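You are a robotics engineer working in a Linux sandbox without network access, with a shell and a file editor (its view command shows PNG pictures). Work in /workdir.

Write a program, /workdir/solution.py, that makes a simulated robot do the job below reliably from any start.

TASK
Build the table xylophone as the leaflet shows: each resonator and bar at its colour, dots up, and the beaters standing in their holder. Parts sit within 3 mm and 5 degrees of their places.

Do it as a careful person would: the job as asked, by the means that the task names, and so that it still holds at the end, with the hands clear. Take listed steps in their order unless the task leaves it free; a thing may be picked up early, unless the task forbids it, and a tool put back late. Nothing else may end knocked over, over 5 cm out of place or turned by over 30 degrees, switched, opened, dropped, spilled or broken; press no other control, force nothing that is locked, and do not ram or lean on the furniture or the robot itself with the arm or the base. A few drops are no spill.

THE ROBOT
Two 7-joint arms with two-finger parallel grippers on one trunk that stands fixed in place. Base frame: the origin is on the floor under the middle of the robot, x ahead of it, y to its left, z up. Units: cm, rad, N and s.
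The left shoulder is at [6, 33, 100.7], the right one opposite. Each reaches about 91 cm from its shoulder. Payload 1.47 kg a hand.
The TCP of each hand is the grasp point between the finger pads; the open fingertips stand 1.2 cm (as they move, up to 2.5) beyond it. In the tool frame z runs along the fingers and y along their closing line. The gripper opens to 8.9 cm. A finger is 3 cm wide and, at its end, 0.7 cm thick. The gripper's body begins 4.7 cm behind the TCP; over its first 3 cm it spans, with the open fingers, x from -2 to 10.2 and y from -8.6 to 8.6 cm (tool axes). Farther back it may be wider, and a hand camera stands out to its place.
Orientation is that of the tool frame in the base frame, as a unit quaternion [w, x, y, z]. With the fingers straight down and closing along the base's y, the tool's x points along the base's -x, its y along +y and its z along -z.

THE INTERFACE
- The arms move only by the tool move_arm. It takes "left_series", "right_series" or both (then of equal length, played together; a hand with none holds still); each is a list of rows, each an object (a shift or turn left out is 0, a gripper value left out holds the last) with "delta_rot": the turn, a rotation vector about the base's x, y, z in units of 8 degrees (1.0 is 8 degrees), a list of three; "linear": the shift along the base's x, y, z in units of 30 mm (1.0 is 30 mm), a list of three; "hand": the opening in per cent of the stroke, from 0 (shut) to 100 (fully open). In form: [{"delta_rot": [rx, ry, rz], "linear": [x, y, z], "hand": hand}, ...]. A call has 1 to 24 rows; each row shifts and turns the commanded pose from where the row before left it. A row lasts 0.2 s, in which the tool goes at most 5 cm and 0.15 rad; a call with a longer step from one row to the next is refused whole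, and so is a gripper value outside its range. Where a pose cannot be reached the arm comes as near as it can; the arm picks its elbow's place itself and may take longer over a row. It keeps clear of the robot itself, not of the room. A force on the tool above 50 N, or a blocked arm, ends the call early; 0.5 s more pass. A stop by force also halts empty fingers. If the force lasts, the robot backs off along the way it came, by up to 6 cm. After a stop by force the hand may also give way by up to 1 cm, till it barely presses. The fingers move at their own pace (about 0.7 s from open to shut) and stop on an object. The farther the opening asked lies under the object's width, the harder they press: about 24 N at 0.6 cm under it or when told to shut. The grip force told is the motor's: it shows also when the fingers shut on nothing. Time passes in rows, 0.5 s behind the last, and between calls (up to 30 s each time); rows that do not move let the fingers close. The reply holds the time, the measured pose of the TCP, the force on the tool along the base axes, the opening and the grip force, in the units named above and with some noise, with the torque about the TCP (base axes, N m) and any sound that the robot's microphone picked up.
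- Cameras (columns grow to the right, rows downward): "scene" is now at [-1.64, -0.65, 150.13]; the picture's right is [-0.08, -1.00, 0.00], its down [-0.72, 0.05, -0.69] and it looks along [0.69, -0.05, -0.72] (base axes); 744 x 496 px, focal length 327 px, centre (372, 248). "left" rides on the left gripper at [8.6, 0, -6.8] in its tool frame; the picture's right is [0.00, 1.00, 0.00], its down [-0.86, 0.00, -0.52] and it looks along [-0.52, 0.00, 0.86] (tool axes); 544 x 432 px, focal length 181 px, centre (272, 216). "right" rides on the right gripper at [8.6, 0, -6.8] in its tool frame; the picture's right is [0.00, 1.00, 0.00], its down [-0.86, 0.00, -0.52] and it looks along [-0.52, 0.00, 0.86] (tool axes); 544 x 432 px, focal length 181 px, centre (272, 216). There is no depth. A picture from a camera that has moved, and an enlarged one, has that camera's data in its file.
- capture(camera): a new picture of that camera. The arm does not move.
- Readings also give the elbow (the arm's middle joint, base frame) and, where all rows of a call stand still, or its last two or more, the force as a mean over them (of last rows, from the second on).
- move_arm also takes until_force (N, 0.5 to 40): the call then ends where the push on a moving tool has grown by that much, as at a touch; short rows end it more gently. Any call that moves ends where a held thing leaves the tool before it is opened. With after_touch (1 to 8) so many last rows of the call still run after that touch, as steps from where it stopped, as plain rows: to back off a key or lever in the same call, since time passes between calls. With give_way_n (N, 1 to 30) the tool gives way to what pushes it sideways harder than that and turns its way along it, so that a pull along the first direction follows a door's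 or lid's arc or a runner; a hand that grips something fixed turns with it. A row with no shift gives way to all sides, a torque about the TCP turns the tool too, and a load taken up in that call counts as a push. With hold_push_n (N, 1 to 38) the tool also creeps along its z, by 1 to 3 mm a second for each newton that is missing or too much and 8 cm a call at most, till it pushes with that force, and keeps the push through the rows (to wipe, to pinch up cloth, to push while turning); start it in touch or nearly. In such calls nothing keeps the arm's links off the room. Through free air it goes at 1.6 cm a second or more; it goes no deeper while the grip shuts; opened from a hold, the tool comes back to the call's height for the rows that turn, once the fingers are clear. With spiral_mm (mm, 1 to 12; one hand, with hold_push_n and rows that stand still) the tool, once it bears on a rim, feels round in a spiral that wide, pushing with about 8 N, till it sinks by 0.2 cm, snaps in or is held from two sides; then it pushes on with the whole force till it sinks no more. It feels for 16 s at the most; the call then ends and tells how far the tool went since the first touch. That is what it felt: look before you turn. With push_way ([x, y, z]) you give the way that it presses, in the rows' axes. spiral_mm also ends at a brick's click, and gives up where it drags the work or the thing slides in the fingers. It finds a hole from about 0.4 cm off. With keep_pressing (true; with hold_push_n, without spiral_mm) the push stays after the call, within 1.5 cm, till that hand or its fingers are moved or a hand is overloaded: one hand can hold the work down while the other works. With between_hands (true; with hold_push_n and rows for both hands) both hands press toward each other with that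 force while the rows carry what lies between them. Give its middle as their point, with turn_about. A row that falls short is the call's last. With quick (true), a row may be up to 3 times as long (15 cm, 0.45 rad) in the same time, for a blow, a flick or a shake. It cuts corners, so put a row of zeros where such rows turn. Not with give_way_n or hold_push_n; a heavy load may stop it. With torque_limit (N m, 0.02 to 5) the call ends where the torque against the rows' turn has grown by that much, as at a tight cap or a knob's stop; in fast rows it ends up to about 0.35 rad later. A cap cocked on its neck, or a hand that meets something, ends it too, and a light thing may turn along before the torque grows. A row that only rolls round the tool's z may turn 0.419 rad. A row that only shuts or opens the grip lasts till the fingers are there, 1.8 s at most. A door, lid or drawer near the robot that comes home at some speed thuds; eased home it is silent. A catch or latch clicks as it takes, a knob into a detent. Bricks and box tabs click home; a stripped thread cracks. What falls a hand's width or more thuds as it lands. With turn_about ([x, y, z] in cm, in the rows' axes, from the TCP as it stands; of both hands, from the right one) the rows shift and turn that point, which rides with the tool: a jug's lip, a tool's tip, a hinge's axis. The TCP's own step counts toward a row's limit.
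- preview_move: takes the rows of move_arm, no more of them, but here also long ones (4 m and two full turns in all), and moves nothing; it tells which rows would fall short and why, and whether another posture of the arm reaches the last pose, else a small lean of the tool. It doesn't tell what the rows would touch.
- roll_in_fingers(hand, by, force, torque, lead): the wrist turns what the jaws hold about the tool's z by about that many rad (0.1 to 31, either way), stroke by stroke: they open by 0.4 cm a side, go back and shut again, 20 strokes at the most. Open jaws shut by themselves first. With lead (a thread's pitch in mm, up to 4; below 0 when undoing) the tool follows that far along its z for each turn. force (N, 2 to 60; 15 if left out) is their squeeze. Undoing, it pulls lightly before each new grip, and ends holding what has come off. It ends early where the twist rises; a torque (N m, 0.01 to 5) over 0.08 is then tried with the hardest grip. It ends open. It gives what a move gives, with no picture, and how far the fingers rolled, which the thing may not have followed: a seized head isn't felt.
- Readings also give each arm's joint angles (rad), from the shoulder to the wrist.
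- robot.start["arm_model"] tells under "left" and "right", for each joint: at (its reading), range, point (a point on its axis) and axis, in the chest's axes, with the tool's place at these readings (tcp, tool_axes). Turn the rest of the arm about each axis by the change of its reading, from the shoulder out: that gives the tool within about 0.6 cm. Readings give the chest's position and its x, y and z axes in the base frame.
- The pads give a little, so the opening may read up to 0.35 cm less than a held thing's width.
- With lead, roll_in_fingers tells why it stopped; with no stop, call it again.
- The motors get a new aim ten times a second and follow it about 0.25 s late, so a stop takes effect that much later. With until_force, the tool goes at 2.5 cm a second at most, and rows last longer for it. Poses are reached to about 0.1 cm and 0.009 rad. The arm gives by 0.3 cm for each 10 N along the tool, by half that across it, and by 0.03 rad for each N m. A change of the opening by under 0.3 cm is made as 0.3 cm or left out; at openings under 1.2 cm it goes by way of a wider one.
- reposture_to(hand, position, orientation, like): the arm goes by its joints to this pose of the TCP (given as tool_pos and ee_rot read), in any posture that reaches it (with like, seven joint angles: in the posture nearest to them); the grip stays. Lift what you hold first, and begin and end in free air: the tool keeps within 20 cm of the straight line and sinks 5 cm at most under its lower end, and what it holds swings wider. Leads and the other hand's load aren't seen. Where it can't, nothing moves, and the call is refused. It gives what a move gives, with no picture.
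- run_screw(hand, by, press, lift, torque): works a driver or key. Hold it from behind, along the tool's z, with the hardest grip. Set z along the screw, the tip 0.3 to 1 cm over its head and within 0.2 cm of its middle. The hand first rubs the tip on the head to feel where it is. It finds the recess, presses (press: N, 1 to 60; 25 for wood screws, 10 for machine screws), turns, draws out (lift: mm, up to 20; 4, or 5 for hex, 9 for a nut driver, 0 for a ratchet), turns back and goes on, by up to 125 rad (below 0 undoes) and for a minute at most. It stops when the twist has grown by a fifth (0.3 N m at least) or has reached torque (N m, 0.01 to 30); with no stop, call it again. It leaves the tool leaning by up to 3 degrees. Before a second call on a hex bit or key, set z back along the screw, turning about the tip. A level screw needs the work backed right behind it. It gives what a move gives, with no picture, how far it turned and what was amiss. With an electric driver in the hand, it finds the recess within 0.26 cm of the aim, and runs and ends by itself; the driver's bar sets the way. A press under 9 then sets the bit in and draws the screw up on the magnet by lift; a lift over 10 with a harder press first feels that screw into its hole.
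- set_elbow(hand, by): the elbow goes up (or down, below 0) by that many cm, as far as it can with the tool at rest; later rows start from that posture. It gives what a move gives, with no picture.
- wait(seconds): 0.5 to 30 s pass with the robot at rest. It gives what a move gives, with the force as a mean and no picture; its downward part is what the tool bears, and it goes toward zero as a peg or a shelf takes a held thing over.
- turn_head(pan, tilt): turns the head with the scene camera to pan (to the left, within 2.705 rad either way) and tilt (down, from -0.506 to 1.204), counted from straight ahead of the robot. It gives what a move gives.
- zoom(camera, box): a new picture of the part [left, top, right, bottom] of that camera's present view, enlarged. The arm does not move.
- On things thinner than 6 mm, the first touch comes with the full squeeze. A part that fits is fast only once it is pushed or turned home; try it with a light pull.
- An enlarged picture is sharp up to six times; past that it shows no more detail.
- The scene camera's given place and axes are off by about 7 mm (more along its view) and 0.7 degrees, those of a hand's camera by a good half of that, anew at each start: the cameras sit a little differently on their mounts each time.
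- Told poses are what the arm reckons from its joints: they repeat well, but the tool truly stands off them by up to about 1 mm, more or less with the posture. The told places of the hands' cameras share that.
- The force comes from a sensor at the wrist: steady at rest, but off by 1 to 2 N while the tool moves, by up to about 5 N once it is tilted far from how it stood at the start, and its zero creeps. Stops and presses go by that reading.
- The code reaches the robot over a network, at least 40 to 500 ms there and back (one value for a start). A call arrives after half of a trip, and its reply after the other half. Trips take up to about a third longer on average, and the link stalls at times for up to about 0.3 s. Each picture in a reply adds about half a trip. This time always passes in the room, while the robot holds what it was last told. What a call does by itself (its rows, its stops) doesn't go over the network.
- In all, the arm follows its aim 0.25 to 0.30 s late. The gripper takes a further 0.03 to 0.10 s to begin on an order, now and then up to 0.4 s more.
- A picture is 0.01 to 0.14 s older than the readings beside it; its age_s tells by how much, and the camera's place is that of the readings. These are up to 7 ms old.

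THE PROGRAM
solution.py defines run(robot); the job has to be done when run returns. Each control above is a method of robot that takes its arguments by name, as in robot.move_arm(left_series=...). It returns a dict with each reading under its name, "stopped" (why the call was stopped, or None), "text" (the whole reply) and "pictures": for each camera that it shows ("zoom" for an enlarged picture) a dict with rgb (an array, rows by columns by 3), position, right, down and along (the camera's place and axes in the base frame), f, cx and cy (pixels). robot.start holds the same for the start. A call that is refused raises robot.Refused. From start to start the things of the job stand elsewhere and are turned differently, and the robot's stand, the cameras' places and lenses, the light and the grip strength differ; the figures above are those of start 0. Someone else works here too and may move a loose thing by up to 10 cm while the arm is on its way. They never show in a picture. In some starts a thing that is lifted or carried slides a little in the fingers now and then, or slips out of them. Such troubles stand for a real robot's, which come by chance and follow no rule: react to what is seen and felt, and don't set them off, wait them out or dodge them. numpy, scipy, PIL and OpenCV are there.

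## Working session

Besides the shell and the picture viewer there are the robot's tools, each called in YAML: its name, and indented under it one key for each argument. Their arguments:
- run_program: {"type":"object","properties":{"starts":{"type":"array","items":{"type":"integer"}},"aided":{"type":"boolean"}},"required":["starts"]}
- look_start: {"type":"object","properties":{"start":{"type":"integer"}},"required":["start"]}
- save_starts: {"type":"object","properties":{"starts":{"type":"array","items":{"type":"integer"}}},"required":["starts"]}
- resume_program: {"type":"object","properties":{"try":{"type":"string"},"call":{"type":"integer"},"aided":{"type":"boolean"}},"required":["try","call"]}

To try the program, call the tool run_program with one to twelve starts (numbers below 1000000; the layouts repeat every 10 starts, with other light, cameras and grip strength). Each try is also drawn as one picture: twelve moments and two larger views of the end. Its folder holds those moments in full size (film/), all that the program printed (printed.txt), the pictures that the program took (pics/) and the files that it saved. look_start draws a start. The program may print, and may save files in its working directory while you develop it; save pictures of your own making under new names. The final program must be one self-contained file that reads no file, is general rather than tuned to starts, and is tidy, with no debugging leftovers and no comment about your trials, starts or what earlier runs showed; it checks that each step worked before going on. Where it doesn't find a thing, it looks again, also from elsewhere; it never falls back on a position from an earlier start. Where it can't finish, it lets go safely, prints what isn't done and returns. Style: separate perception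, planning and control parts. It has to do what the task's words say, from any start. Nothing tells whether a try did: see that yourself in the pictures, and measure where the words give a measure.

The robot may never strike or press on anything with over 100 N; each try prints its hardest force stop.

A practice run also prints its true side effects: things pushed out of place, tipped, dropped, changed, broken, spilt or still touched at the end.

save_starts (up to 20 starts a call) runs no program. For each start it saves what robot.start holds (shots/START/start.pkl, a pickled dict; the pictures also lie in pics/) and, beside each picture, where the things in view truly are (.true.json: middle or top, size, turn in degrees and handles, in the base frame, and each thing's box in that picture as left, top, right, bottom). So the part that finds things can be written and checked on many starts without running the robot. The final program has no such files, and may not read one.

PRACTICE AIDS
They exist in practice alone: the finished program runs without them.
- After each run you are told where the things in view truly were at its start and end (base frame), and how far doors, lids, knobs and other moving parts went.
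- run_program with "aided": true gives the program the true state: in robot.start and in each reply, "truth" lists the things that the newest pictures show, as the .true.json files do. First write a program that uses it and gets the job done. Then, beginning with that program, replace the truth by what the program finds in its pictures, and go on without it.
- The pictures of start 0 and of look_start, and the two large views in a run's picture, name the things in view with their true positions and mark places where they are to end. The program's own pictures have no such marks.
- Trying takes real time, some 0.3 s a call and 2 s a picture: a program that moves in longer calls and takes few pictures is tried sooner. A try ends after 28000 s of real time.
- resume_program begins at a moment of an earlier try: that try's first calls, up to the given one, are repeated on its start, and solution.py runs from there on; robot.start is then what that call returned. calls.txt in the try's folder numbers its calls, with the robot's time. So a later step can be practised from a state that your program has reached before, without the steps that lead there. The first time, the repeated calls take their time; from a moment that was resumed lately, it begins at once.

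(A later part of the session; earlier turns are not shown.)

```bash
cd /workdir/dev; cat src/p3*
```

```text
# ======================================================================================
# Perception
# ======================================================================================

PAINT_TABLE = np.array(list(PAINTS.values()), np.float32)
DARK = PAINT_NAMES.index("dark")
# Edges of these paints often stand before the same paint, so they aren't missed.
FAINT = [PAINT_NAMES.index(paint) for paint in ("grey", "wood", "rosewood")]


def likeness(colours, paint):
    """From 0 to 1: how well balanced colours (rows, columns, 3) match a paint, or one per row."""
    hue, saturation, value = cv2.split(cv2.cvtColor(colours, cv2.COLOR_RGB2HSV))
    middle, spread, dullest, richest, darkest, brightest = PAINT_TABLE[np.atleast_1d(paint)].T[:, :, None]
    off_hue = np.abs((hue - middle + 180) % 360 - 180)
    return (np.clip(2.4 - 1.4 * off_hue / spread, 0, 1)
            * np.clip(1 + np.minimum(saturation - dullest, richest - saturation) / 0.12, 0, 1)
            * np.clip(1 + np.minimum(value - darkest, brightest - value) / 0.2, 0, 1))


class View:
    """One picture with its camera's pose, corrected by the error of the camera's mount."""

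    def __init__(self, picture, mount, blockers=()):
        axes = np.c_[picture["right"], picture["down"], picture["along"]]
        self.told = shift(*picture["position"])
        self.told[:3, :3] = Rotation.from_matrix(axes).as_matrix()
        self.pose = self.told @ mount
        self.focal, self.centre = picture["f"], np.array([picture["cx"], picture["cy"]]) - 0.5
        self.image = cv2.GaussianBlur(picture["rgb"].astype(np.float32), (0, 0), 0.7)
        self.size = np.array(self.image.shape[1::-1])
        self.blockers, self.maps = list(blockers), {}
        self.covered = self._mask(self.blockers)

    @property
    def eye(self):
        return self.pose[:3, 3]

    def project(self, points):
        """Pixels and depths of points."""
        local = (points - self.eye) @ self.pose[:3, :3]
        depth = np.maximum(local[..., 2], 1e-3)
        return self.focal * local[..., :2] / depth[..., None] + self.centre, depth

    def on_plane(self, pixels, height):
        rays = np.c_[(pixels - self.centre) / self.focal, np.ones(len(pixels))] @ self.pose[:3, :3].T
        rays = rays[rays[:, 2] < -0.05]
        return self.eye + rays * ((height - self.eye[2]) / rays[:, 2:])

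    def _mask(self, solids):
        mask = np.zeros(self.image.shape[:2], np.uint8)
        for solid in solids:
            pixels, depth = self.project(skin(solid, 3.0))
            if (depth > 0.5).sum() > 2:
                cv2.fillConvexPoly(mask, cv2.convexHull(np.rint(pixels[depth > 0.5]).astype(np.int32)), 1)
        return mask > 0

    def cells(self, points):
        """Index of the pixel of each point, and whether that pixel shows the room."""
        pixels = np.rint(np.clip(self.project(points)[0], -1, 1e4)).astype(int)
        inside = ((pixels >= 0) & (pixels < self.size)).all(axis=-1)
        index = np.where(inside, pixels[..., 1] * self.size[0] + pixels[..., 0], 0)
        return index, inside & ~self.covered.ravel()[index]

    def balance(self, table_height, tint):
        """Makes the bare table white, and gives its colour; of a known tint only the brightness may change."""
        index, shown = self.cells(lattice(np.arange(52, 90), np.arange(-56, 57), table_height))
        colours = self.image.reshape(-1, 3)[index[shown]]
        if tint is None:
            grey = colours[colours.min(axis=1) > np.maximum(0.68 * colours.max(axis=1), 35)]
            colour = np.median(grey if len(grey) else self.image.reshape(-1, 3), axis=0)
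        else:
            ratios = colours / tint
            gains = ratios[(np.ptp(ratios, axis=1) < 0.1 * ratios[:, 1]) & (ratios[:, 1] > 0.45), 1]
            colour = tint * (np.median(gains) if len(gains) > 150 else 1)
        self.image /= colour.astype(np.float32)
        return colour

    def paint_map(self, paint):
        if paint not in self.maps:
            self.maps[paint] = likeness(self.image, PAINT_NAMES.index(paint))
        return self.maps[paint]


def agreement(view, thing, poses):
    """For each pose: from 0 to 1, how well the view shows the thing's patches there."""
    axes, origins = poses[:, :3, :3].transpose(0, 2, 1), poses[:, None, :3, 3]
    logs, weights = 0.0, 0.0
    for patch in thing.patches:
        points = patch.points @ axes + origins
        index, shown = view.cells(points)
        facing = np.ones_like(shown)
        if patch.normals is not None:
            normals = np.broadcast_to(patch.normals, patch.points.shape) @ axes
            facing = (normals * unit(view.eye - points)).sum(axis=2) > 0.25
        match = view.paint_map(patch.paint).ravel()[index]
        match = np.where(shown, match if patch.present else 1 - match, 0.55)
        weight = np.minimum(facing.sum(axis=1) / 2, 1)
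        logs += weight * np.log(0.03 + (match * facing).sum(axis=1) / np.maximum(facing.sum(axis=1), 1))
        weights += weight
    return np.exp(logs / np.maximum(weights, 1e-6)) * (weights > 0)


def guesses(view, thing, rest, height, region, count=3):
    """The best few distinct poses in which the thing rests at a height with its key on its paint."""
    key, paint = thing.keys[0 if rest[2, 2] > 0.5 else -1]
    pixels = np.argwhere((view.paint_map(paint) > 0.6) & ~view.covered)[:, ::-1]
    level = height + moved(rest, key)[2]
    cells, hits = np.unique(np.rint(view.on_plane(pixels, level)[:, :2] / 0.4), axis=0, return_counts=True)
    spots = np.c_[0.4 * cells, np.full(len(cells), level)][np.argsort(-hits)]
    spots = spots[region(spots)][:600]
    radius = max(norm(moved(rest, patch.points - key)[:, :2], axis=1).max() for patch in thing.patches)
    turns = np.array([turn(Z, yaw) for yaw in np.linspace(0, 360, int(12 * radius), endpoint=False)])
    turned = turns @ shift(*-moved(rest, key)) @ rest
    turned[:, 2, 3] = height + rest[2, 3]
    scored = []
    for first in range(0, len(spots), 100):
        poses = np.repeat(turned[None], len(spots[first:first + 100]), axis=0)
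        poses[:, :, :2, 3] += spots[first:first + 100, None, :2]
        scores = agreement(view, thing, poses.reshape(-1, 4, 4)).reshape(len(poses), -1)
        scored += [(row.max(), options[row.argmax()]) for row, options in zip(scores, poses)]
    found = []
    for score, pose in sorted(scored, key=lambda guess: -guess[0]):
        if score > 0.5 and len(found) < count and all(gap_between(pose, other)[0] > 1.2 for _, other in found):
            found.append((score, pose))
    return found


Marks = namedtuple("Marks", "view points pixels normals sought")


def find_marks(view, outline, pose, blockers, reach):
    """Looks up to reach cm to each side of an outline for the edges of its paints."""
    world = moved_edges(pose, outline)
    pixels, depth = view.project(world["point"])
    along, inward = (100 * (view.project(world["point"] + 0.01 * world[field])[0] - pixels) for field in ("along", "inward"))
    normals = unit(along[:, ::-1] * (1, -1))
    breadth = (normals * inward).sum(axis=1)
    normals *= -np.sign(breadth[:, None])
    keep = (depth > 2) & (np.abs(breadth) > 1.6) & ((pixels > 4) & (pixels < view.size - 5)).all(axis=1)
    if blockers:
        keep[keep] = ~Solids(blockers).hide(view.eye, world["point"][keep])
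    outline, pixels, depth, normals = outline[keep], pixels[keep], depth[keep], normals[keep]
    if not keep.any():
        return Marks(view, outline["point"], pixels, normals, 0)
    span = np.clip(reach * view.focal / depth, 1.5, 45)[:, None]
    offsets = np.arange(-2 * int(span.max()) - 8, 2 * int(span.max()) + 9) / 2
    across = (pixels[:, None] + offsets[:, None] * normals[:, None]).astype(np.float32)
    colours = cv2.remap(view.image, across, None, cv2.INTER_LINEAR, borderMode=cv2.BORDER_REPLICATE)
    match, light = likeness(colours, outline["paint"]), colours.max(axis=2) + 0.03
    drop = match[:, :-8] - match[:, 8:]
    drop = np.where(outline["paint"][:, None] == DARK, 1.4 * (0.9 - light[:, :-8] / light[:, 8:]), drop)
    slope = norm(colours[:, 5:-3] - colours[:, 3:-5], axis=2)
    offsets = offsets[4:-4]
    peak = (slope >= np.roll(slope, 1, axis=1)) & (slope >= np.roll(slope, -1, axis=1)) & (np.abs(offsets) <= span)
    merit = peak * np.sqrt(slope) * (drop > 0.3) * drop * (1 - 0.4 * (offsets / span) ** 2)
    rows, best = np.arange(len(merit)), merit[:, 1:-1].argmax(axis=1) + 1
    before, top, after = (slope[rows, best + i] for i in (-1, 0, 1))
    offset = offsets[best] + 0.25 * (before - after) / np.minimum(before - 2 * top + after, -1e-6)
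    good = merit[rows, best] > 0.05
    return Marks(view, outline["point"][good], (pixels + offset[:, None] * normals)[good], normals[good],
                 int((good | ~np.isin(outline["paint"], FAINT)).sum()))


def misfit(marks, pose):
    """How far each mark lies off the outline (cm), its noise, and its change with a nudge."""
    view, points = marks.view, moved(pose, marks.points)
    pixels, depth = view.project(points)
    errors = ((marks.pixels - pixels) * marks.normals).sum(axis=1) * depth / view.focal
    slant = ((pixels - view.centre) * marks.normals).sum(axis=1) / view.focal
    gradient = np.c_[marks.normals, -slant] @ view.pose[:3, :3].T
    change = np.c_[gradient, np.radians(np.cross(points - pose[:3, 3], gradient))]
    return errors, np.hypot(0.025, 0.4 * depth / view.focal), change


Fit = namedtuple("Fit", "pose support count marks")


def fit_outline(views, outline_for, pose, doubt, solids_for, reach, axes=np.eye(3)):
    """Fits a pose to the edges in the views.

    doubt is the spread of the given pose: shifts along and turns about the given axes.
    support tells which share of the outline that should be in sight was found in its place.
    """
    prior = np.kron(np.eye(2), axes.T) / np.asarray(doubt, float)[:, None]
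    guess = pose
    for scope in np.geomspace(reach, 0.1, 3 + int(reach > 0.4) + int(reach > 0.9)):
        marks = [find_marks(view, outline_for(moved(inv(pose), view.eye)), pose,
                            solids_for(pose, view), scope) for view in views]
        for _ in range(4):
            errors, noise, change = map(np.concatenate, zip(*[misfit(m, pose) for m in marks]))
            weights = 1 / (2 * noise * np.hypot(1, errors / np.hypot(noise, scope / 4)))
            system = np.r_[change * weights[:, None], prior]
            wanted = np.r_[errors * weights, prior @ step_between(pose, guess)]
            pose = nudged(pose, np.linalg.lstsq(system, wanted, rcond=None)[0])
    count = int((np.abs(errors) < 2 * noise).sum())
    return Fit(pose, count / max(sum(m.sought for m in marks), 1), count, marks)


def calibrate(sightings, frame_pose, frame_doubt):
    """One camera's mount error and the frame's pose, from marks on the frame and the fingers.

    Each sighting is marks with the pose of what they lie on, or with None for the frame.
    """
    doubt = np.r_[[0.5] * 6, frame_doubt]

    def errors(values):
        found = [values / doubt]
        for marks, pose in sightings:
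            marks.view.pose = marks.view.told @ nudged(np.eye(4), values[:6])
            error, noise, _ = misfit(marks, nudged(frame_pose, values[6:]) if pose is None else pose)
            found.append(np.arctan(error / noise / 3))
        return np.concatenate(found)

    values = least_squares(errors, np.zeros(12), x_scale=doubt).x
    return nudged(np.eye(4), values[:6]), nudged(frame_pose, values[6:])


# Doubts: of a part on the table or leaning, and of the frame, also as an uncalibrated camera sees it.
RESTING = (1.0, 1.0, 0.06, 0.15, 0.15, 5.0)
LEANING = (1.0, 1.0, 0.7, 8.0, 8.0, 8.0)
STANDING = (0.5, 0.5, 0.15, 0.25, 0.25, 1.5)
UNCALIBRATED = (2.0, 2.0, 2.0, 0.6, 0.6, 3.0)


def track(world, thing, views, pose, doubt, reach, axes=np.eye(3)):
    """Fits a thing, with all that sits on it, while the other known things may hide it."""
    members = {thing: np.eye(4), **{part: part.local for part in world.parts if part.holder is thing}}
    others = world.solids(members, -0.04)
    own = [solid for member, local in members.items() for solid in posed(local, member.solids, -0.04)]

    def outline_for(eye):
        return np.concatenate([moved_edges(local, member.outline(moved(inv(local), eye))) for member, local in members.items()])

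    return fit_outline(views, outline_for, pose, doubt, lambda at, view: others + posed(at, own) + view.blockers, reach, axes)


def frame_marks(world, view, pose):
    return track(world, world.frame, [view], pose, [1.0] * 6, 0.35).marks[0]


def finger_marks(view, tool, width):
    outline = finger_outline(width)
    return fit_outline([view], lambda eye: outline, tool, [0.5] * 6, lambda pose, view: [], 1.0).marks[0]


def quality(view, thing, fit):
    return agreement(view, thing, fit.pose[None])[0] * fit.support * (fit.count > 15)


def around(pose, radius):
    return lambda spots: norm(spots[:, :2] - pose[:2, 3], axis=1) < radius


def within_reach(spots):
    return (spots[:, 0] > 45) & (spots[:, 0] < 105) & (np.abs(spots[:, 1]) < 66)


def vacant(world, thing, view, region):
    """Narrows a region to the spots that no other known thing fills or hides."""
    twins = [part for part in world.parts if part.kind == thing.kind and part is not thing and part.local is not None]
    others = world.solids([thing], 0.4) + [solid for part in twins for solid in posed(part.pose, part.solids, 1.0)]
    return lambda spots: region(spots) & ~Solids(others).hide(view.eye, spots) if others else region(spots)


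def search(world, thing, views, heights, region, doubt=RESTING):
    """The pose in which the views show the thing resting at one of the heights; or None."""
    found = []
    for rest in thing.rests:
        for view in views:
            free = vacant(world, thing, view, region)
            options = [guess for height in heights for guess in guesses(view, thing, rest, height, free)]
            for _, pose in sorted(options, key=lambda guess: -guess[0])[:3]:
                fit = track(world, thing, [view], pose, doubt, 0.7)
                found.append((quality(view, thing, fit), fit))
        if any(merit > 0.8 for merit, _ in found):
            break
    found = [(merit * np.sqrt(fit.count), fit.pose) for merit, fit in found if merit > 0.45]
    return thing.named_pose(max(found, key=lambda option: option[0])[1]) if found else None


def search_leaning(world, part, views, more_views):
    """The pose of a part that lies on or leans against something: guessed in some views, fitted in all; or None."""
    tilts = [turn(axis, angle) for axis in (X, Y) for angle in (0, 15, 35, 60, 90, 120, 150, 175)][1:]
    poses = [pose for view, tilt, height in product(views, tilts, world.table_height + np.arange(0.5, 18, 1.2))
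             for _, pose in guesses(view, part, tilt, height, vacant(world, part, view, within_reach), 1)]
    if not poses:
        return None
    views = views + more_views
    scores = sum(agreement(view, part, np.array(poses)) for view in views)
    fits = [track(world, part, views, poses[index], LEANING, 1.2) for index in np.argsort(-scores)[:8]]
    best = max(fits, key=lambda fit: fit.support * fit.count)
    return part.named_pose(best.pose) if best.support > 0.5 and best.count > 60 else None


def frame_guesses(world, view, last):
    """Poses to try for a frame that isn't at its last pose: beside it, or where its dots or bars are."""
    frame, height = world.frame, world.table_height
    poses = [shift(*offset) @ last for offset in lattice((0, -2.5, 2.5), (0, -2.5, 2.5), 0)]
    poses += [pose for _, pose in guesses(view, frame, frame.rests[0], height, around(last, 18))]
    for bar in [bar for bar in world.bars if bar in world.seated][-3:]:
        for _, pose in guesses(view, bar, bar.rests[0], height + frame.HEIGHT + Rail.FELT, around(bar.pose, 14), 1):
            poses += [pose @ turn(Z, yaw) @ inv(bar.local) for yaw in (0, 180)]
    return poses


def follow_frame(world, view, doubt=STANDING):
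    """The frame's pose as this view shows it, also if it has been moved; or None."""
    frame = world.frame
    last = levelled(frame.pose)
    last[2, 3] = world.table_height + frame.HEIGHT
    best = track(world, frame, [view], last, doubt, 0.5)
    if best.support < 0.55 or doubt is UNCALIBRATED:
        wide = np.maximum(doubt, (2, 2, 0, 0, 0, 4))
        fits = [track(world, frame, [view], pose, wide, 1.5) for pose in frame_guesses(world, view, last)]
        best = max([best] + fits, key=lambda fit: fit.support * fit.count)
    return best.pose if best.support > 0.4 and best.count > 60 else None


def follow_loose(world, part, view):
    """The pose of a loose part as this view shows it, also if it has been moved; or None."""
    fit = track(world, part, [view], part.pose, RESTING, 0.6)
    if fit.support < 0.7:
        leaning = track(world, part, [view], part.pose, LEANING, 0.8)
        fit = leaning if leaning.support > fit.support + 0.2 else fit
    if quality(view, part, fit) > 0.45:
        return fit.pose
    return search(world, part, [view], [world.table_height], around(part.pose, 14))


def in_plain_view(world, part, view):
    """Whether the view would show most of the part, and from near enough."""
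    points = moved(part.pose, part.outline(moved(inv(part.pose), view.eye))["point"])
    shown = view.cells(points)[1] & ~Solids(world.solids([part])).hide(view.eye, points)
    return shown.mean() > 0.6 and norm(points.mean(axis=0) - view.eye) < 32


def follow_held(world, part, views, gripped):
    """The pose of a part in the fingers, in which it may have slid from the gripped pose; or None."""
    axes, doubt = gripped[:3, :3], np.array(part.held_doubt)
    fit = track(world, part, views, gripped, doubt, 0.4, axes)
    if fit.marks[0].sought < 20:
        return gripped
    if fit.support < 0.6:
        starts = [gripped @ shift(x, 0, z) @ turn(Y, tilt * doubt[4]) for x, z, tilt in product((-0.6, 0, 0.6), (0, -0.6), (-4, 0, 4))]
        fits = [track(world, part, views, pose, doubt * (2, 1, 2, 1, 3, 1), 0.6, axes) for pose in starts]
        best = max(fits, key=lambda other: other.count * other.support)
        fit = best if best.support > fit.support + 0.15 else fit
    return fit.pose if fit.support > 0.4 and fit.count > 15 else None


def follow_hole(world, beater, view):
    """The frame's pose, level and at its own height, shifted so that the beater's hole is where the view shows it."""
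    frame, hole = world.frame, world.frame.HOLDER_HOLE * (world.side_for(beater), 1, 1)
    spot, = view.on_plane(view.project(moved(frame.pose, hole[None]))[0], world.table_height + frame.HEIGHT + hole[2])
    stick = posed(beater.pose, beater.solids, 0.1)
    fit = fit_outline([view], lambda eye: ring_edges(eye, np.zeros(3), 0.5, "dark", 40), shift(*spot),
                      (0.5, 0.5, 1e-3, 1e-3, 1e-3, 1e-3), lambda pose, view: stick, 0.5)
    found = fit.pose if fit.support > 0.4 and fit.count > 10 else shift(*spot)
    return found @ turn(Z, heading(frame.pose[:3, 0])) @ shift(*-hole)


def by_touch(part, pose, eye, height):
    """A held part's pose, moved along the line of sight so that its end is at a height that it touched."""
    end, = moved(pose, part.mating_points())
    ray, error = unit(end - eye), height - end[2]
    return shift(*ray * error / ray[2]) @ pose if abs(error) < 0.8 else pose


def seated_pose(world, part, view):
    """The part's pose if the view shows it in its seat, else None."""
    seat = world.seat(part)
    fit = track(world, part, [view], seat, part.seated_doubt, 0.4)
    distance, angle = gap_between(part.like(fit.pose, seat), seat)
    return fit.pose if fit.support > 0.42 and fit.count > 15 and distance < part.seated_gap and angle < 3.5 else None
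```

```bash
cd /workdir/dev; cat src/p4*
```

```text
# ======================================================================================
# Planning
# ======================================================================================

HANDS = ("left", "right")
READY_X, READY_HEIGHT, USUAL_TABLE_HEIGHT = 60.0, 32.0, 75.0


def pointing(azimuth, pitch):
    """The tool pitched forward from straight down, its camera on top and its fingers level."""
    return turn(Z, azimuth) @ turn(Y, -pitch) @ turn(X, 180)


def above(tool, height):
    """The tool drawn up by a height, along the faces of its finger pads."""
    way = Z - tool[2, 1] * tool[:3, 1]
    return shift(*way * height / way[2]) @ tool


class Chain:
    """The kinematics of one arm. Like the robot, it follows a path with the least joint motion."""

    LONGEST_STRETCH, TOOL_LENGTH, WRIST_OFFSET = 63.6, 24.7, 7.6

    def __init__(self, model, chest):
        self.axes, self.points = unit(np.array(model["axis"], float)), np.array(model["point"]) + chest
        self.zero, self.limits = np.array(model["at"]), np.array(model["range"])
        self.tool = shift(*np.add(model["tcp"], chest))
        self.tool[:3, :3] = Rotation.from_matrix(np.transpose(model["tool_axes"])).as_matrix()
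        self.shoulder = self.points[0]

    def forward(self, joints):
        """The tool's pose, and each joint's axis and a point on it."""
        rotation, offset, axes, points = np.eye(3), np.zeros(3), [], []
        for axis, point, angle in zip(self.axes, self.points, joints - self.zero):
            axes.append(rotation @ axis)
            points.append(rotation @ point + offset)
            rotation = rotation @ cv2.Rodrigues(axis * angle)[0]
            offset = points[-1] - rotation @ point
        pose = shift(*offset)
        pose[:3, :3] = rotation
        return pose @ self.tool, np.array(axes), np.array(points)

    def solve(self, joints, target, rounds):
        """Joints near the given ones that reach the target, with the points of the arm; or None."""
        for _ in range(rounds):
            pose, axes, points = self.forward(joints)
            error = np.r_[target[:3, 3] - pose[:3, 3], 25 * cv2.Rodrigues(target[:3, :3] @ pose[:3, :3].T)[0].ravel()]
            if norm(error) < 0.05:
                return joints, points
            jacobian = np.c_[np.cross(axes, pose[:3, 3] - points), 25 * axes].T
            step = jacobian.T @ np.linalg.solve(jacobian @ jacobian.T + 0.3 * np.eye(6), error)
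            joints = joints + step * min(1, 0.5 / np.abs(step).max())
        return None

    def strain(self, poses):
        """How uncomfortable each pose of the tool is; infinite where it is of no use."""
        reach, fingers = poses[..., :3, 3] - self.shoulder, poses[..., :3, 2]
        along = (reach * fingers).sum(axis=-1)
        across = norm(reach - along[..., None] * fingers, axis=-1)
        stretch = np.hypot(along - self.TOOL_LENGTH, across - self.WRIST_OFFSET)
        slant = norm(fingers[..., :2], axis=-1) - (fingers[..., :2] * unit(reach[..., :2])).sum(axis=-1)
        roll = np.abs(poses[..., 2, 1])
        usable = (stretch < self.LONGEST_STRETCH) & (slant < 1.0) & (fingers[..., 2] < -0.3) & (roll < 0.45)
        return np.where(usable, np.maximum(stretch - 59, 0) ** 2 / 25 + 1.5 * slant + roll, np.inf)

    def postures(self, pose):
        """Some postures with the elbow up that reach the pose."""
        found = []
        wrists = ((0, 0.5), (0, -0.5), (1.2, 0.6), (-1.2, 0.6))
        for (swing, elbow), (roll, bend) in product(((0.3, 0), (0.7, -0.7), (-0.1, 0.7), (-1.0, 1.2)), wrists):
            seed = np.array([swing, 0.6, elbow, 1.6, roll, bend, -roll])
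            relative = inv(self.forward(seed)[0]) @ pose
            seed[6] += np.arctan2(relative[1, 0] - relative[0, 1], relative[0, 0] + relative[1, 1]) * self._roll_sign()
            solved = self.solve(seed, pose, 30)
            if solved:
                joints = np.where(self.limits[:, 1] > np.pi, solved[0], (solved[0] + np.pi) % (2 * np.pi) - np.pi)
                if all(np.abs(joints - other).max() > 0.25 for other in found):
                    found.append(joints)
        return found

    def _roll_sign(self):
        return np.sign(self.axes[6] @ self.tool[:3, 2])

    def follow(self, joints, poses, obstacles):
        """How awkward it is to follow the poses from these joints, and the joints at each; or None."""
        track, arms = [], []
        for pose in poses:
            solved = self.solve(joints, pose, 8)
            if not solved or np.abs(solved[0] - joints).max() > 0.6:
                return None
            joints, points = solved
            if np.minimum(joints - self.limits[:, 0], self.limits[:, 1] - joints).min() < 0.12:
                return None
            track.append(joints)
            arms.append(points)
        track, arms = np.array(track), np.array(arms)
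        elbows, wrists = arms[:, 3], arms[:, 4]
        forearms = np.concatenate([wrists + share * (elbows - wrists) for share in (0, 0.2, 0.5, 1)])
        room = obstacles.distance(forearms, 12).min() - 6.5
        inward = (np.sign(self.shoulder[1]) * (self.shoulder[1] - elbows[:, 1])).max()
        if room < 0 or inward > 22 or track[:, 5].min() < -1.3:
            return None
        margin = np.minimum(track - self.limits[:, 0], self.limits[:, 1] - track).min()
        steps = np.abs(np.diff(track, axis=0, prepend=track[:1]))
        cost = (np.exp(-margin / 0.25) + 0.5 * np.exp(-room / 1.5) + 2 * steps.max() + 0.03 * steps.sum()
                + 0.03 * max(inward - 5, 0) + 0.03 * max(self.shoulder[2] - elbows[:, 2].min(), 0))
        return cost, track

    def posture_for(self, waypoints, obstacles):
        """The best joints at the first waypoint for following them all; or None.

        Small differences grow where the upper arm passes upright, so the postures beside it must do too.
        """
        poses = poses_along(waypoints, 3.0, 6.0)
        backwards = [self.follow(joints, poses[::-1], obstacles) for joints in self.postures(poses[-1])]
        starts = [track[-1] for _, track in filter(None, backwards)] + self.postures(poses[0])
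        forwards = [self.follow(joints, poses, obstacles) for joints in starts]
        swivel = np.array([0.15, 0, -0.15, 0, 0, 0, 0])
        for _, track in sorted(filter(None, forwards), key=lambda option: option[0]):
            if all(self.follow(track[0] + side * swivel, poses, obstacles) for side in (-1, 1)):
                return track[0]
        return None


# The tool's pose in the part's frame, the part's width there, and the openings worth trying.
Grasp = namedtuple("Grasp", "pose width openings cost")


def grasp_at(corner, pitch, width, plays, cost, rest=np.eye(4)):
    """The grasp that puts the lowest corner of the fingers at a point, while the part is in the given pose."""
    pose = shift(*corner) @ pointing(0, pitch) @ shift(np.copysign(1.5, pitch), 0, -finger_tip(width))
    return Grasp(inv(rest) @ pose, width, [round(width + play, 1) for play in plays], cost)


def resonator_grasps(part):
    """By the collar when it stands or lies; by the end of the tube when it is overturned."""
    width, plays = 2 * part.RADIUS, (1.5, 0.9, 0.45)
    standing = [grasp_at(((pitch - 45) / 100, 0, -1.2), pitch, width, plays, abs(pitch - 50) / 50)
                for pitch in (50, 58, 42, 34, 26, 66)]
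    lying = [grasp_at((pitch / 30 - 1.5 + 0.65 * way, 0, 0.8), pitch, width, plays, 0.5 + abs(pitch - 50) / 100,
                      turn(Z, 90 - 90 * way) @ part.rests[1])
             for way, pitches in ((1, (55, 45, 20, 0)), (-1, (40, 20, 0))) for pitch in pitches]
    overturned = [grasp_at((x, 0, part.length - 2.2), pitch, 2 * part.TUBE, (2.2, 1.5), 0.5, part.rests[2])
                  for x, pitch in ((-0.5, 58), (-0.3, 65), (1.1, -20), (1.0, -30))]
    return standing + lying + overturned


def rail_grasps(part):
    """By two neighbouring pins, whether these point up, towards the hand or away from it."""
    ways = [(0.4, part.FELT + 0.3, pitch, abs(pitch - 58) / 20, np.eye(4)) for pitch in (58, 52, 63)]
    ways += [(x, 0.22, pitch, 2.0, turn(Z, yaw) @ part.rests[1])
             for x, pitch, yaw in ((-2.6, 65, 0), (-2.8, 59, 0), (4.3, -30, 180), (4.7, -24, 180))]
    return [grasp_at((x, pins * part.PIN_SPACING, z), pitch, part.PIN_SPACING + 2 * part.PIN, (1.6, 0.8), cost + 2 * abs(pins), rest)
            for x, z, pitch, cost, rest in ways for pins in (0, -1, 1)]


def bar_grasps(part):
    """Across it, with the hand over any of its four long faces."""
    flat, on_edge = (2 * part.HALF_WIDTH, (1.3, 0.8, 0.36)), (part.THICKNESS, (2.0, 1.3, 0.8))
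    return [grasp_at((-back, 0, -0.2), pitch, *(on_edge if roll % 180 else flat), abs(pitch - 56) / 25 + back ** 2 / 25,
                     turn(X, roll) @ shift(z=part.THICKNESS / 2))
            for roll in (0, 90, 180, 270) for pitch in (56, 62, 66, 48, 38, 25)
            for back in np.arange(0, min(part.half_length - 1.5, 8), 1.5)]


def beater_grasps(part):
    """By the stick, with the fingertips as low as the things about it allow."""
    rest = part.rests[0]
    return [grasp_at((down, 0, floor), pitch, 2 * part.STICK, (2.4, 1.6, 0.9),
                     abs(pitch - 42) / 40 + abs(down - 8) / 15 + 2 * (floor - 0.2), rest)
            for pitch in (42, 52, 30) for down in (8.0, 5.5, 3.2) for floor in (0.2, 0.4, 0.58, 0.76)]


GRASPS = {Resonator: resonator_grasps, Rail: rail_grasps, Bar: bar_grasps, Beater: beater_grasps}


@lru_cache(maxsize=None)
def hand_skin(width):
    fingers, rest = gripper(width)
    return (np.concatenate([skin(solid, 0.6) for solid in fingers]),
            np.concatenate([skin(solid, 1.7) for solid in rest]))


def hand_room(obstacles, pose, width):
    """The hand's distance from the obstacles beyond the least that is allowed."""
    fingers, rest = hand_skin(round(width, 1))
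    room = obstacles.distance(moved(pose, fingers), 2.5).min() + 0.03
    return room if room < 0 else min(room, obstacles.distance(moved(pose, rest), 3.0).min() - 0.35)


def route(obstacles, start, end, width, lifts, load=None):
    """The lowest free way up, across and down, as waypoints; lifts are the least at both ends."""
    for height in np.arange(min(start[2, 3] + lifts[0], end[2, 3] + lifts[1]), 122, 1.5):
        first, last = (above(pose, max(lift, height - pose[2, 3])) for pose, lift in zip((start, end), lifts))
        for back in (0, 5):
            across = [first, shift(-back) @ first, last] if back else [first, last]
            if all(hand_room(obstacles, pose, width) > 1.0
                   and (load is None or obstacles.distance(moved(pose, load), 2).min() > 1.4)
                   for pose in poses_along(across, 2.0, 6.0)[1:]):
                upright = poses_along([start, first], 1.2, 6.0)[1:] + poses_along([end, last], 1.2, 6.0)[1:]
                free = all(hand_room(obstacles, pose, width) > 0 for pose in upright)
                return [start] + across + [end] if free else None
    return None


def release_for(obstacles, pose, grasp, drop):
    """The least height above a pose, with the opening, at which the hand can let go; or None."""
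    for height in np.arange(0.1, drop + 0.01, 0.3):
        for opening in grasp.openings:
            room = hand_room(obstacles, above(pose, height), opening)
            if room > (0 if opening == grasp.openings[-1] else 0.25):
                return height, opening, room
    return None


def ready_above(pose, table_height):
    """A pose high above and short of everything, in which the arm may change its posture."""
    return shift(min(READY_X - pose[0, 3], 0), 0, table_height + READY_HEIGHT - pose[2, 3]) @ pose


def way_out(world, pose, width):
    """Waypoints that take an empty hand from a pose to a ready pose."""
    obstacles, ready = world.obstacles(), ready_above(pose, world.table_height)
    routes = (route(obstacles, pose @ shift(z=-back), ready, width, (3.0, 0)) for back in (0, 4, 8))
    return next(filter(None, routes), [above(pose, 12), ready])


def viewpoints(frame_pose, side):
    """Two quite different poses from which a hand (side 1: the left) sees the whole frame."""
    x, y, z = frame_pose[:3, 3]
    return [shift(x - 9, y + 14 * side, z + 15) @ pointing(-35 * side, 40),
            shift(x - 8, y + 3 * side, z + 13) @ pointing(-20 * side, 45) @ turn(Z, -45 * side)]


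def search_poses(table_height, side):
    """Poses from which a hand (side 1: the left) sees its half of the table, also behind things."""
    return [shift(x, y * side, table_height + 24) @ pointing(azimuth * side, pitch)
            for x, y, azimuth, pitch in ((58, 8, -10, 35), (62, 40, 0, 40), (76, 34, -10, 55))]


def seat_viewpoint(world, part):
    """The nearer hand, and a pose from which it sees a part's seat."""
    x, y, _ = world.seat(part)[:3, 3]
    return HANDS[int(y < 0)], shift(x - 8, y, world.table_height + 25) @ pointing(0, 50)


def lookout(world, part, hover, eye):
    """The tool's pose from which to aim: for a beater, one that shows its tip clear of other wood."""
    if isinstance(part, Beater):
        others, tip = Solids(world.solids([part], 0.6)), moved(part.local, part.mating_points())
        for offset in sorted(lattice(0, np.arange(-7, 1), (0, 2, 4)), key=norm):
            pose = shift(*offset) @ hover
            if not others.hide(moved(pose, eye), moved(pose, 3 * tip - 2 * eye))[0]:
                return pose
    return hover


def next_offset(misses):
    """The sideways offset from the aim that is likeliest to find the seat, after those that missed it."""
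    offsets = lattice(np.linspace(-0.5, 0.5, 21), np.linspace(-0.5, 0.5, 21), 0)
    odds = np.exp(-norm(offsets, axis=1) / 0.15)
    for miss in misses:
        odds *= 1 - 0.85 * np.exp(-(norm((offsets - miss)[:, :2], axis=1) / 0.11) ** 2)
    return offsets[odds.argmax()]


# approach: from the ready pose to where the hand looks at the part; carry: from the grasp to the release.
Plan = namedtuple("Plan", "cost hand part grasp opening joints approach carry spot")
Option = namedtuple("Option", "cost pose opening")


class Planner:
    """Plans the moves of one part while all the others stay where they are."""

    def __init__(self, world, chains, part, failed=(), ahead=False):
        self.world, self.chains, self.part = world, chains, part
        self.failed = [(plan.hand, plan.carry[0], plan.carry[-1]) for plan in failed if plan.part is part]
        self.obstacles, self.grasps = world.obstacles([part], ahead), GRASPS[type(part)](part)
        self.points = np.concatenate([skin(solid, 1.0) for solid in part.solids])
        twists = np.array([turn(Z, twist) for twist in part.twists])
        self.tools = twists @ np.array([grasp.pose for grasp in self.grasps])[:, None]
        self.known = {}

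    def _pick(self, tool, grasp):
        for opening in grasp.openings:
            room = hand_room(self.obstacles, tool, opening)
            if room > 0.12:
                return Option(0.7 * np.exp(-room / 0.3) + 0.3 * np.exp(grasp.width - opening), tool, opening)
        return None

    def _place(self, tool, grasp, drop):
        release = release_for(self.obstacles, tool, grasp, drop)
        if not release:
            return None
        height, opening, room = release
        return Option(0.25 * height + 0.3 * np.exp(-room / 0.3), above(tool, height), opening)

    def _options(self, hand, index, pose, drop=None):
        """The few most comfortable ways to take the part at a pose or, given a drop, to leave it."""
        key = hand, index, pose.tobytes(), drop
            tools, grasp = pose @ self.tools[index], self.grasps[index]
            strains, self.known[key] = self.chains[hand].strain(tools), []
            for strain, tool in sorted(zip(strains, tools), key=lambda pair: pair[0]):
                if strain == np.inf or len(self.known[key]) == 5:
                    break
                option = self._pick(tool, grasp) if drop is None else self._place(tool, grasp, drop)
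                if option:
                    self.known[key].append(option._replace(cost=option.cost + strain))

    def _strains(self, pose):
        """For each hand and grasp, the least strain of holding the part in a pose."""
        return np.array([self.chains[hand].strain(pose @ self.tools).min(axis=1) for hand in HANDS])

    def _bounds(self, start, goal):
        """For each hand and grasp, a lower bound on the cost of a transfer from reach alone."""
        return [grasp.cost for grasp in self.grasps] + self._strains(start) + self._strains(goal)

    def _pick_costs(self):
        """For each hand and grasp, the least cost of taking the part where it lies."""
        return np.array([[grasp.cost + min([option.cost for option in self._options(hand, index, self.part.pose)] + [np.inf])
                          for index, grasp in enumerate(self.grasps)] for hand in HANDS])

    def _pairings(self, start, goal, drop, limit):
        """The ways to take the part at the start and let it go at the goal, cheapest first."""
        bounds, found = self._bounds(start, goal), []
        for bound, (side, index) in sorted(zip(bounds.ravel(), np.ndindex(bounds.shape))) + [(limit, (0, 0))]:
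            found.sort(key=lambda pairing: pairing[0])
            while found and found[0][0] < min(bound + 0.6, limit):
                yield found.pop(0)
            if bound >= limit:
                return
            hand, grasp = HANDS[side], self.grasps[index]
            for pick in self._options(hand, index, start):
                found += [(grasp.cost + pick.cost + place.cost + gap_between(pick.pose, place.pose)[1] / 300, hand, grasp, pick, place)
                          for place in self._options(hand, index, goal, drop)]

    def transfer(self, start, spot=None, limit=10.0):
        """A plan that takes the part from the start to its seat, or to a spot on the table; or None."""
        part, tried = self.part, []
        goal, entry, drop = (self.world.seat(part), part.entry, part.drop) if spot is None else (spot, 0.0, 0.15)
        for cost, hand, grasp, pick, place in self._pairings(start, goal, drop, limit):
            if any(hand == other and gap_between(pick.pose, a)[1] + gap_between(place.pose, b)[1] < 15
                   and gap_between(pick.pose, a)[0] < 1 for other, a, b in tried + self.failed):
                continue
            tried.append((hand, pick.pose, place.pose))
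            carry = route(self.obstacles, pick.pose, place.pose, grasp.width, (2.0, entry + 1.5), moved(inv(grasp.pose), self.points))
            ready = ready_above(pick.pose, self.world.table_height)
            lift = max(9.0, moved(start, self.points)[:, 2].max() + 6.0 - pick.pose[2, 3])
            approach = carry and route(self.obstacles, ready, pick.pose, pick.opening, (0, lift))
            if approach and (joints := self.chains[hand].posture_for(approach + carry[1:], self.obstacles)) is not None:
                return Plan(cost, hand, part, grasp, pick.opening, joints, approach[:-1] + [above(pick.pose, lift)], carry, spot)
            if len(tried) > 14:
                break
        return None

    def spots(self, area):
        """Resting poses within the area (a polygon), each with the room that it has about it."""
        shape = np.concatenate([skin(solid, 2.5) for solid in self.part.solids])
        places = lattice(np.arange(50, 80, 2.5), np.arange(-42, 43, 6), self.world.table_height)
        others, found = Solids(self.world.solids([self.part])), []
        for place, lay in product(places, self.part.halfway if self.part.overturned() else self.part.lays):
            spot = shift(*place - moved(lay, shape).mean(axis=0) * (1, 1, 0)) @ lay
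            points = moved(spot, shape)
            ends = points[np.r_[points[:, :2].argmin(axis=0), points[:, :2].argmax(axis=0)], :2]
            inside = min(cv2.pointPolygonTest(area, tuple(end), True) for end in ends)
            if inside > -0.5:
                found.append((spot, others.distance(points, min(inside + 2.5, 5.0)).min()))
        return [(spot, room) for spot, room in found if room > 2.0]

    def by_way_of_table(self, area, limit, onward=None):
        """A plan that lays the part on a spot from which this or an onward planner gets it to its seat; or None."""
        start, seat, onward, picks = self.part.pose, self.world.seat(self.part), onward or self, self._pick_costs()
        ranked = [((picks + self._strains(spot)).min() + min(self._bounds(spot, seat).min(), 20) + 3 / room, spot)
                  for spot, room in self.spots(area) if gap_between(spot, start) > (1.0, 0)]
        for bound, spot in sorted(ranked, key=lambda option: option[0])[:20]:
            if bound < np.inf and (self.part.overturned() or onward.transfer(spot, limit=limit)):
                if plan := self.transfer(start, spot, limit):
                    return plan
        return None

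    def aside(self, area, crowd):
        """A plan that lays the part on a roomy spot, well away from a crowd of solids; or None."""
        start, picks = self.part.pose, self._pick_costs()
        ranked = [((picks + self._strains(spot)).min() + 6 / room, spot) for spot, room in self.spots(area)
                  if crowd.distance(moved(spot, self.points), 8.0).min() > 7.0]
        plans = (self.transfer(start, spot) for bound, spot in sorted(ranked, key=lambda option: option[0])[:10] if bound < np.inf)
        return next(filter(None, plans), None)


def plan_next(world, chains, parts, area, failed):
    """A plan for one of the parts: an easy way before an awkward one, straight before roundabout."""
    planners = [Planner(world, chains, part, failed) for part in parts]
    for limit in (2.6, 10.0):
        for planner in planners:
            if plan := planner.transfer(planner.part.pose, limit=limit):
                return plan
        for planner in planners:
            if plan := planner.by_way_of_table(area, limit + 0.6):
                return plan
    return plan_next(world, chains, parts, area, []) if failed else plan_room(world, chains, parts, area)


def plan_ahead(world, chains, part, area):
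    """A plan that moves a part which will be hard to get at once the bars overhang the table; or None."""
    now, later = Planner(world, chains, part), Planner(world, chains, part, ahead=True)
    if later.transfer(part.pose, limit=1.5):
        return None
    return now.by_way_of_table(area, 3.2, later) or now.by_way_of_table(area, 10.0, later)


def plan_room(world, chains, parts, area):
    """A plan that takes the nearest neighbour of the parts out of the way; or None."""
    crowd = Solids([solid for part in parts for solid in posed(part.pose, part.solids)])
    planners = [Planner(world, chains, other) for other in world.loose() if other not in parts]
    gaps = [crowd.distance(moved(planner.part.pose, planner.points), 6.0).min() for planner in planners]
    for gap, planner in sorted(zip(gaps, planners), key=lambda pair: pair[0]):
        plan = gap < 6.0 and planner.aside(area, crowd)
        if plan:
            return plan
    return None
```

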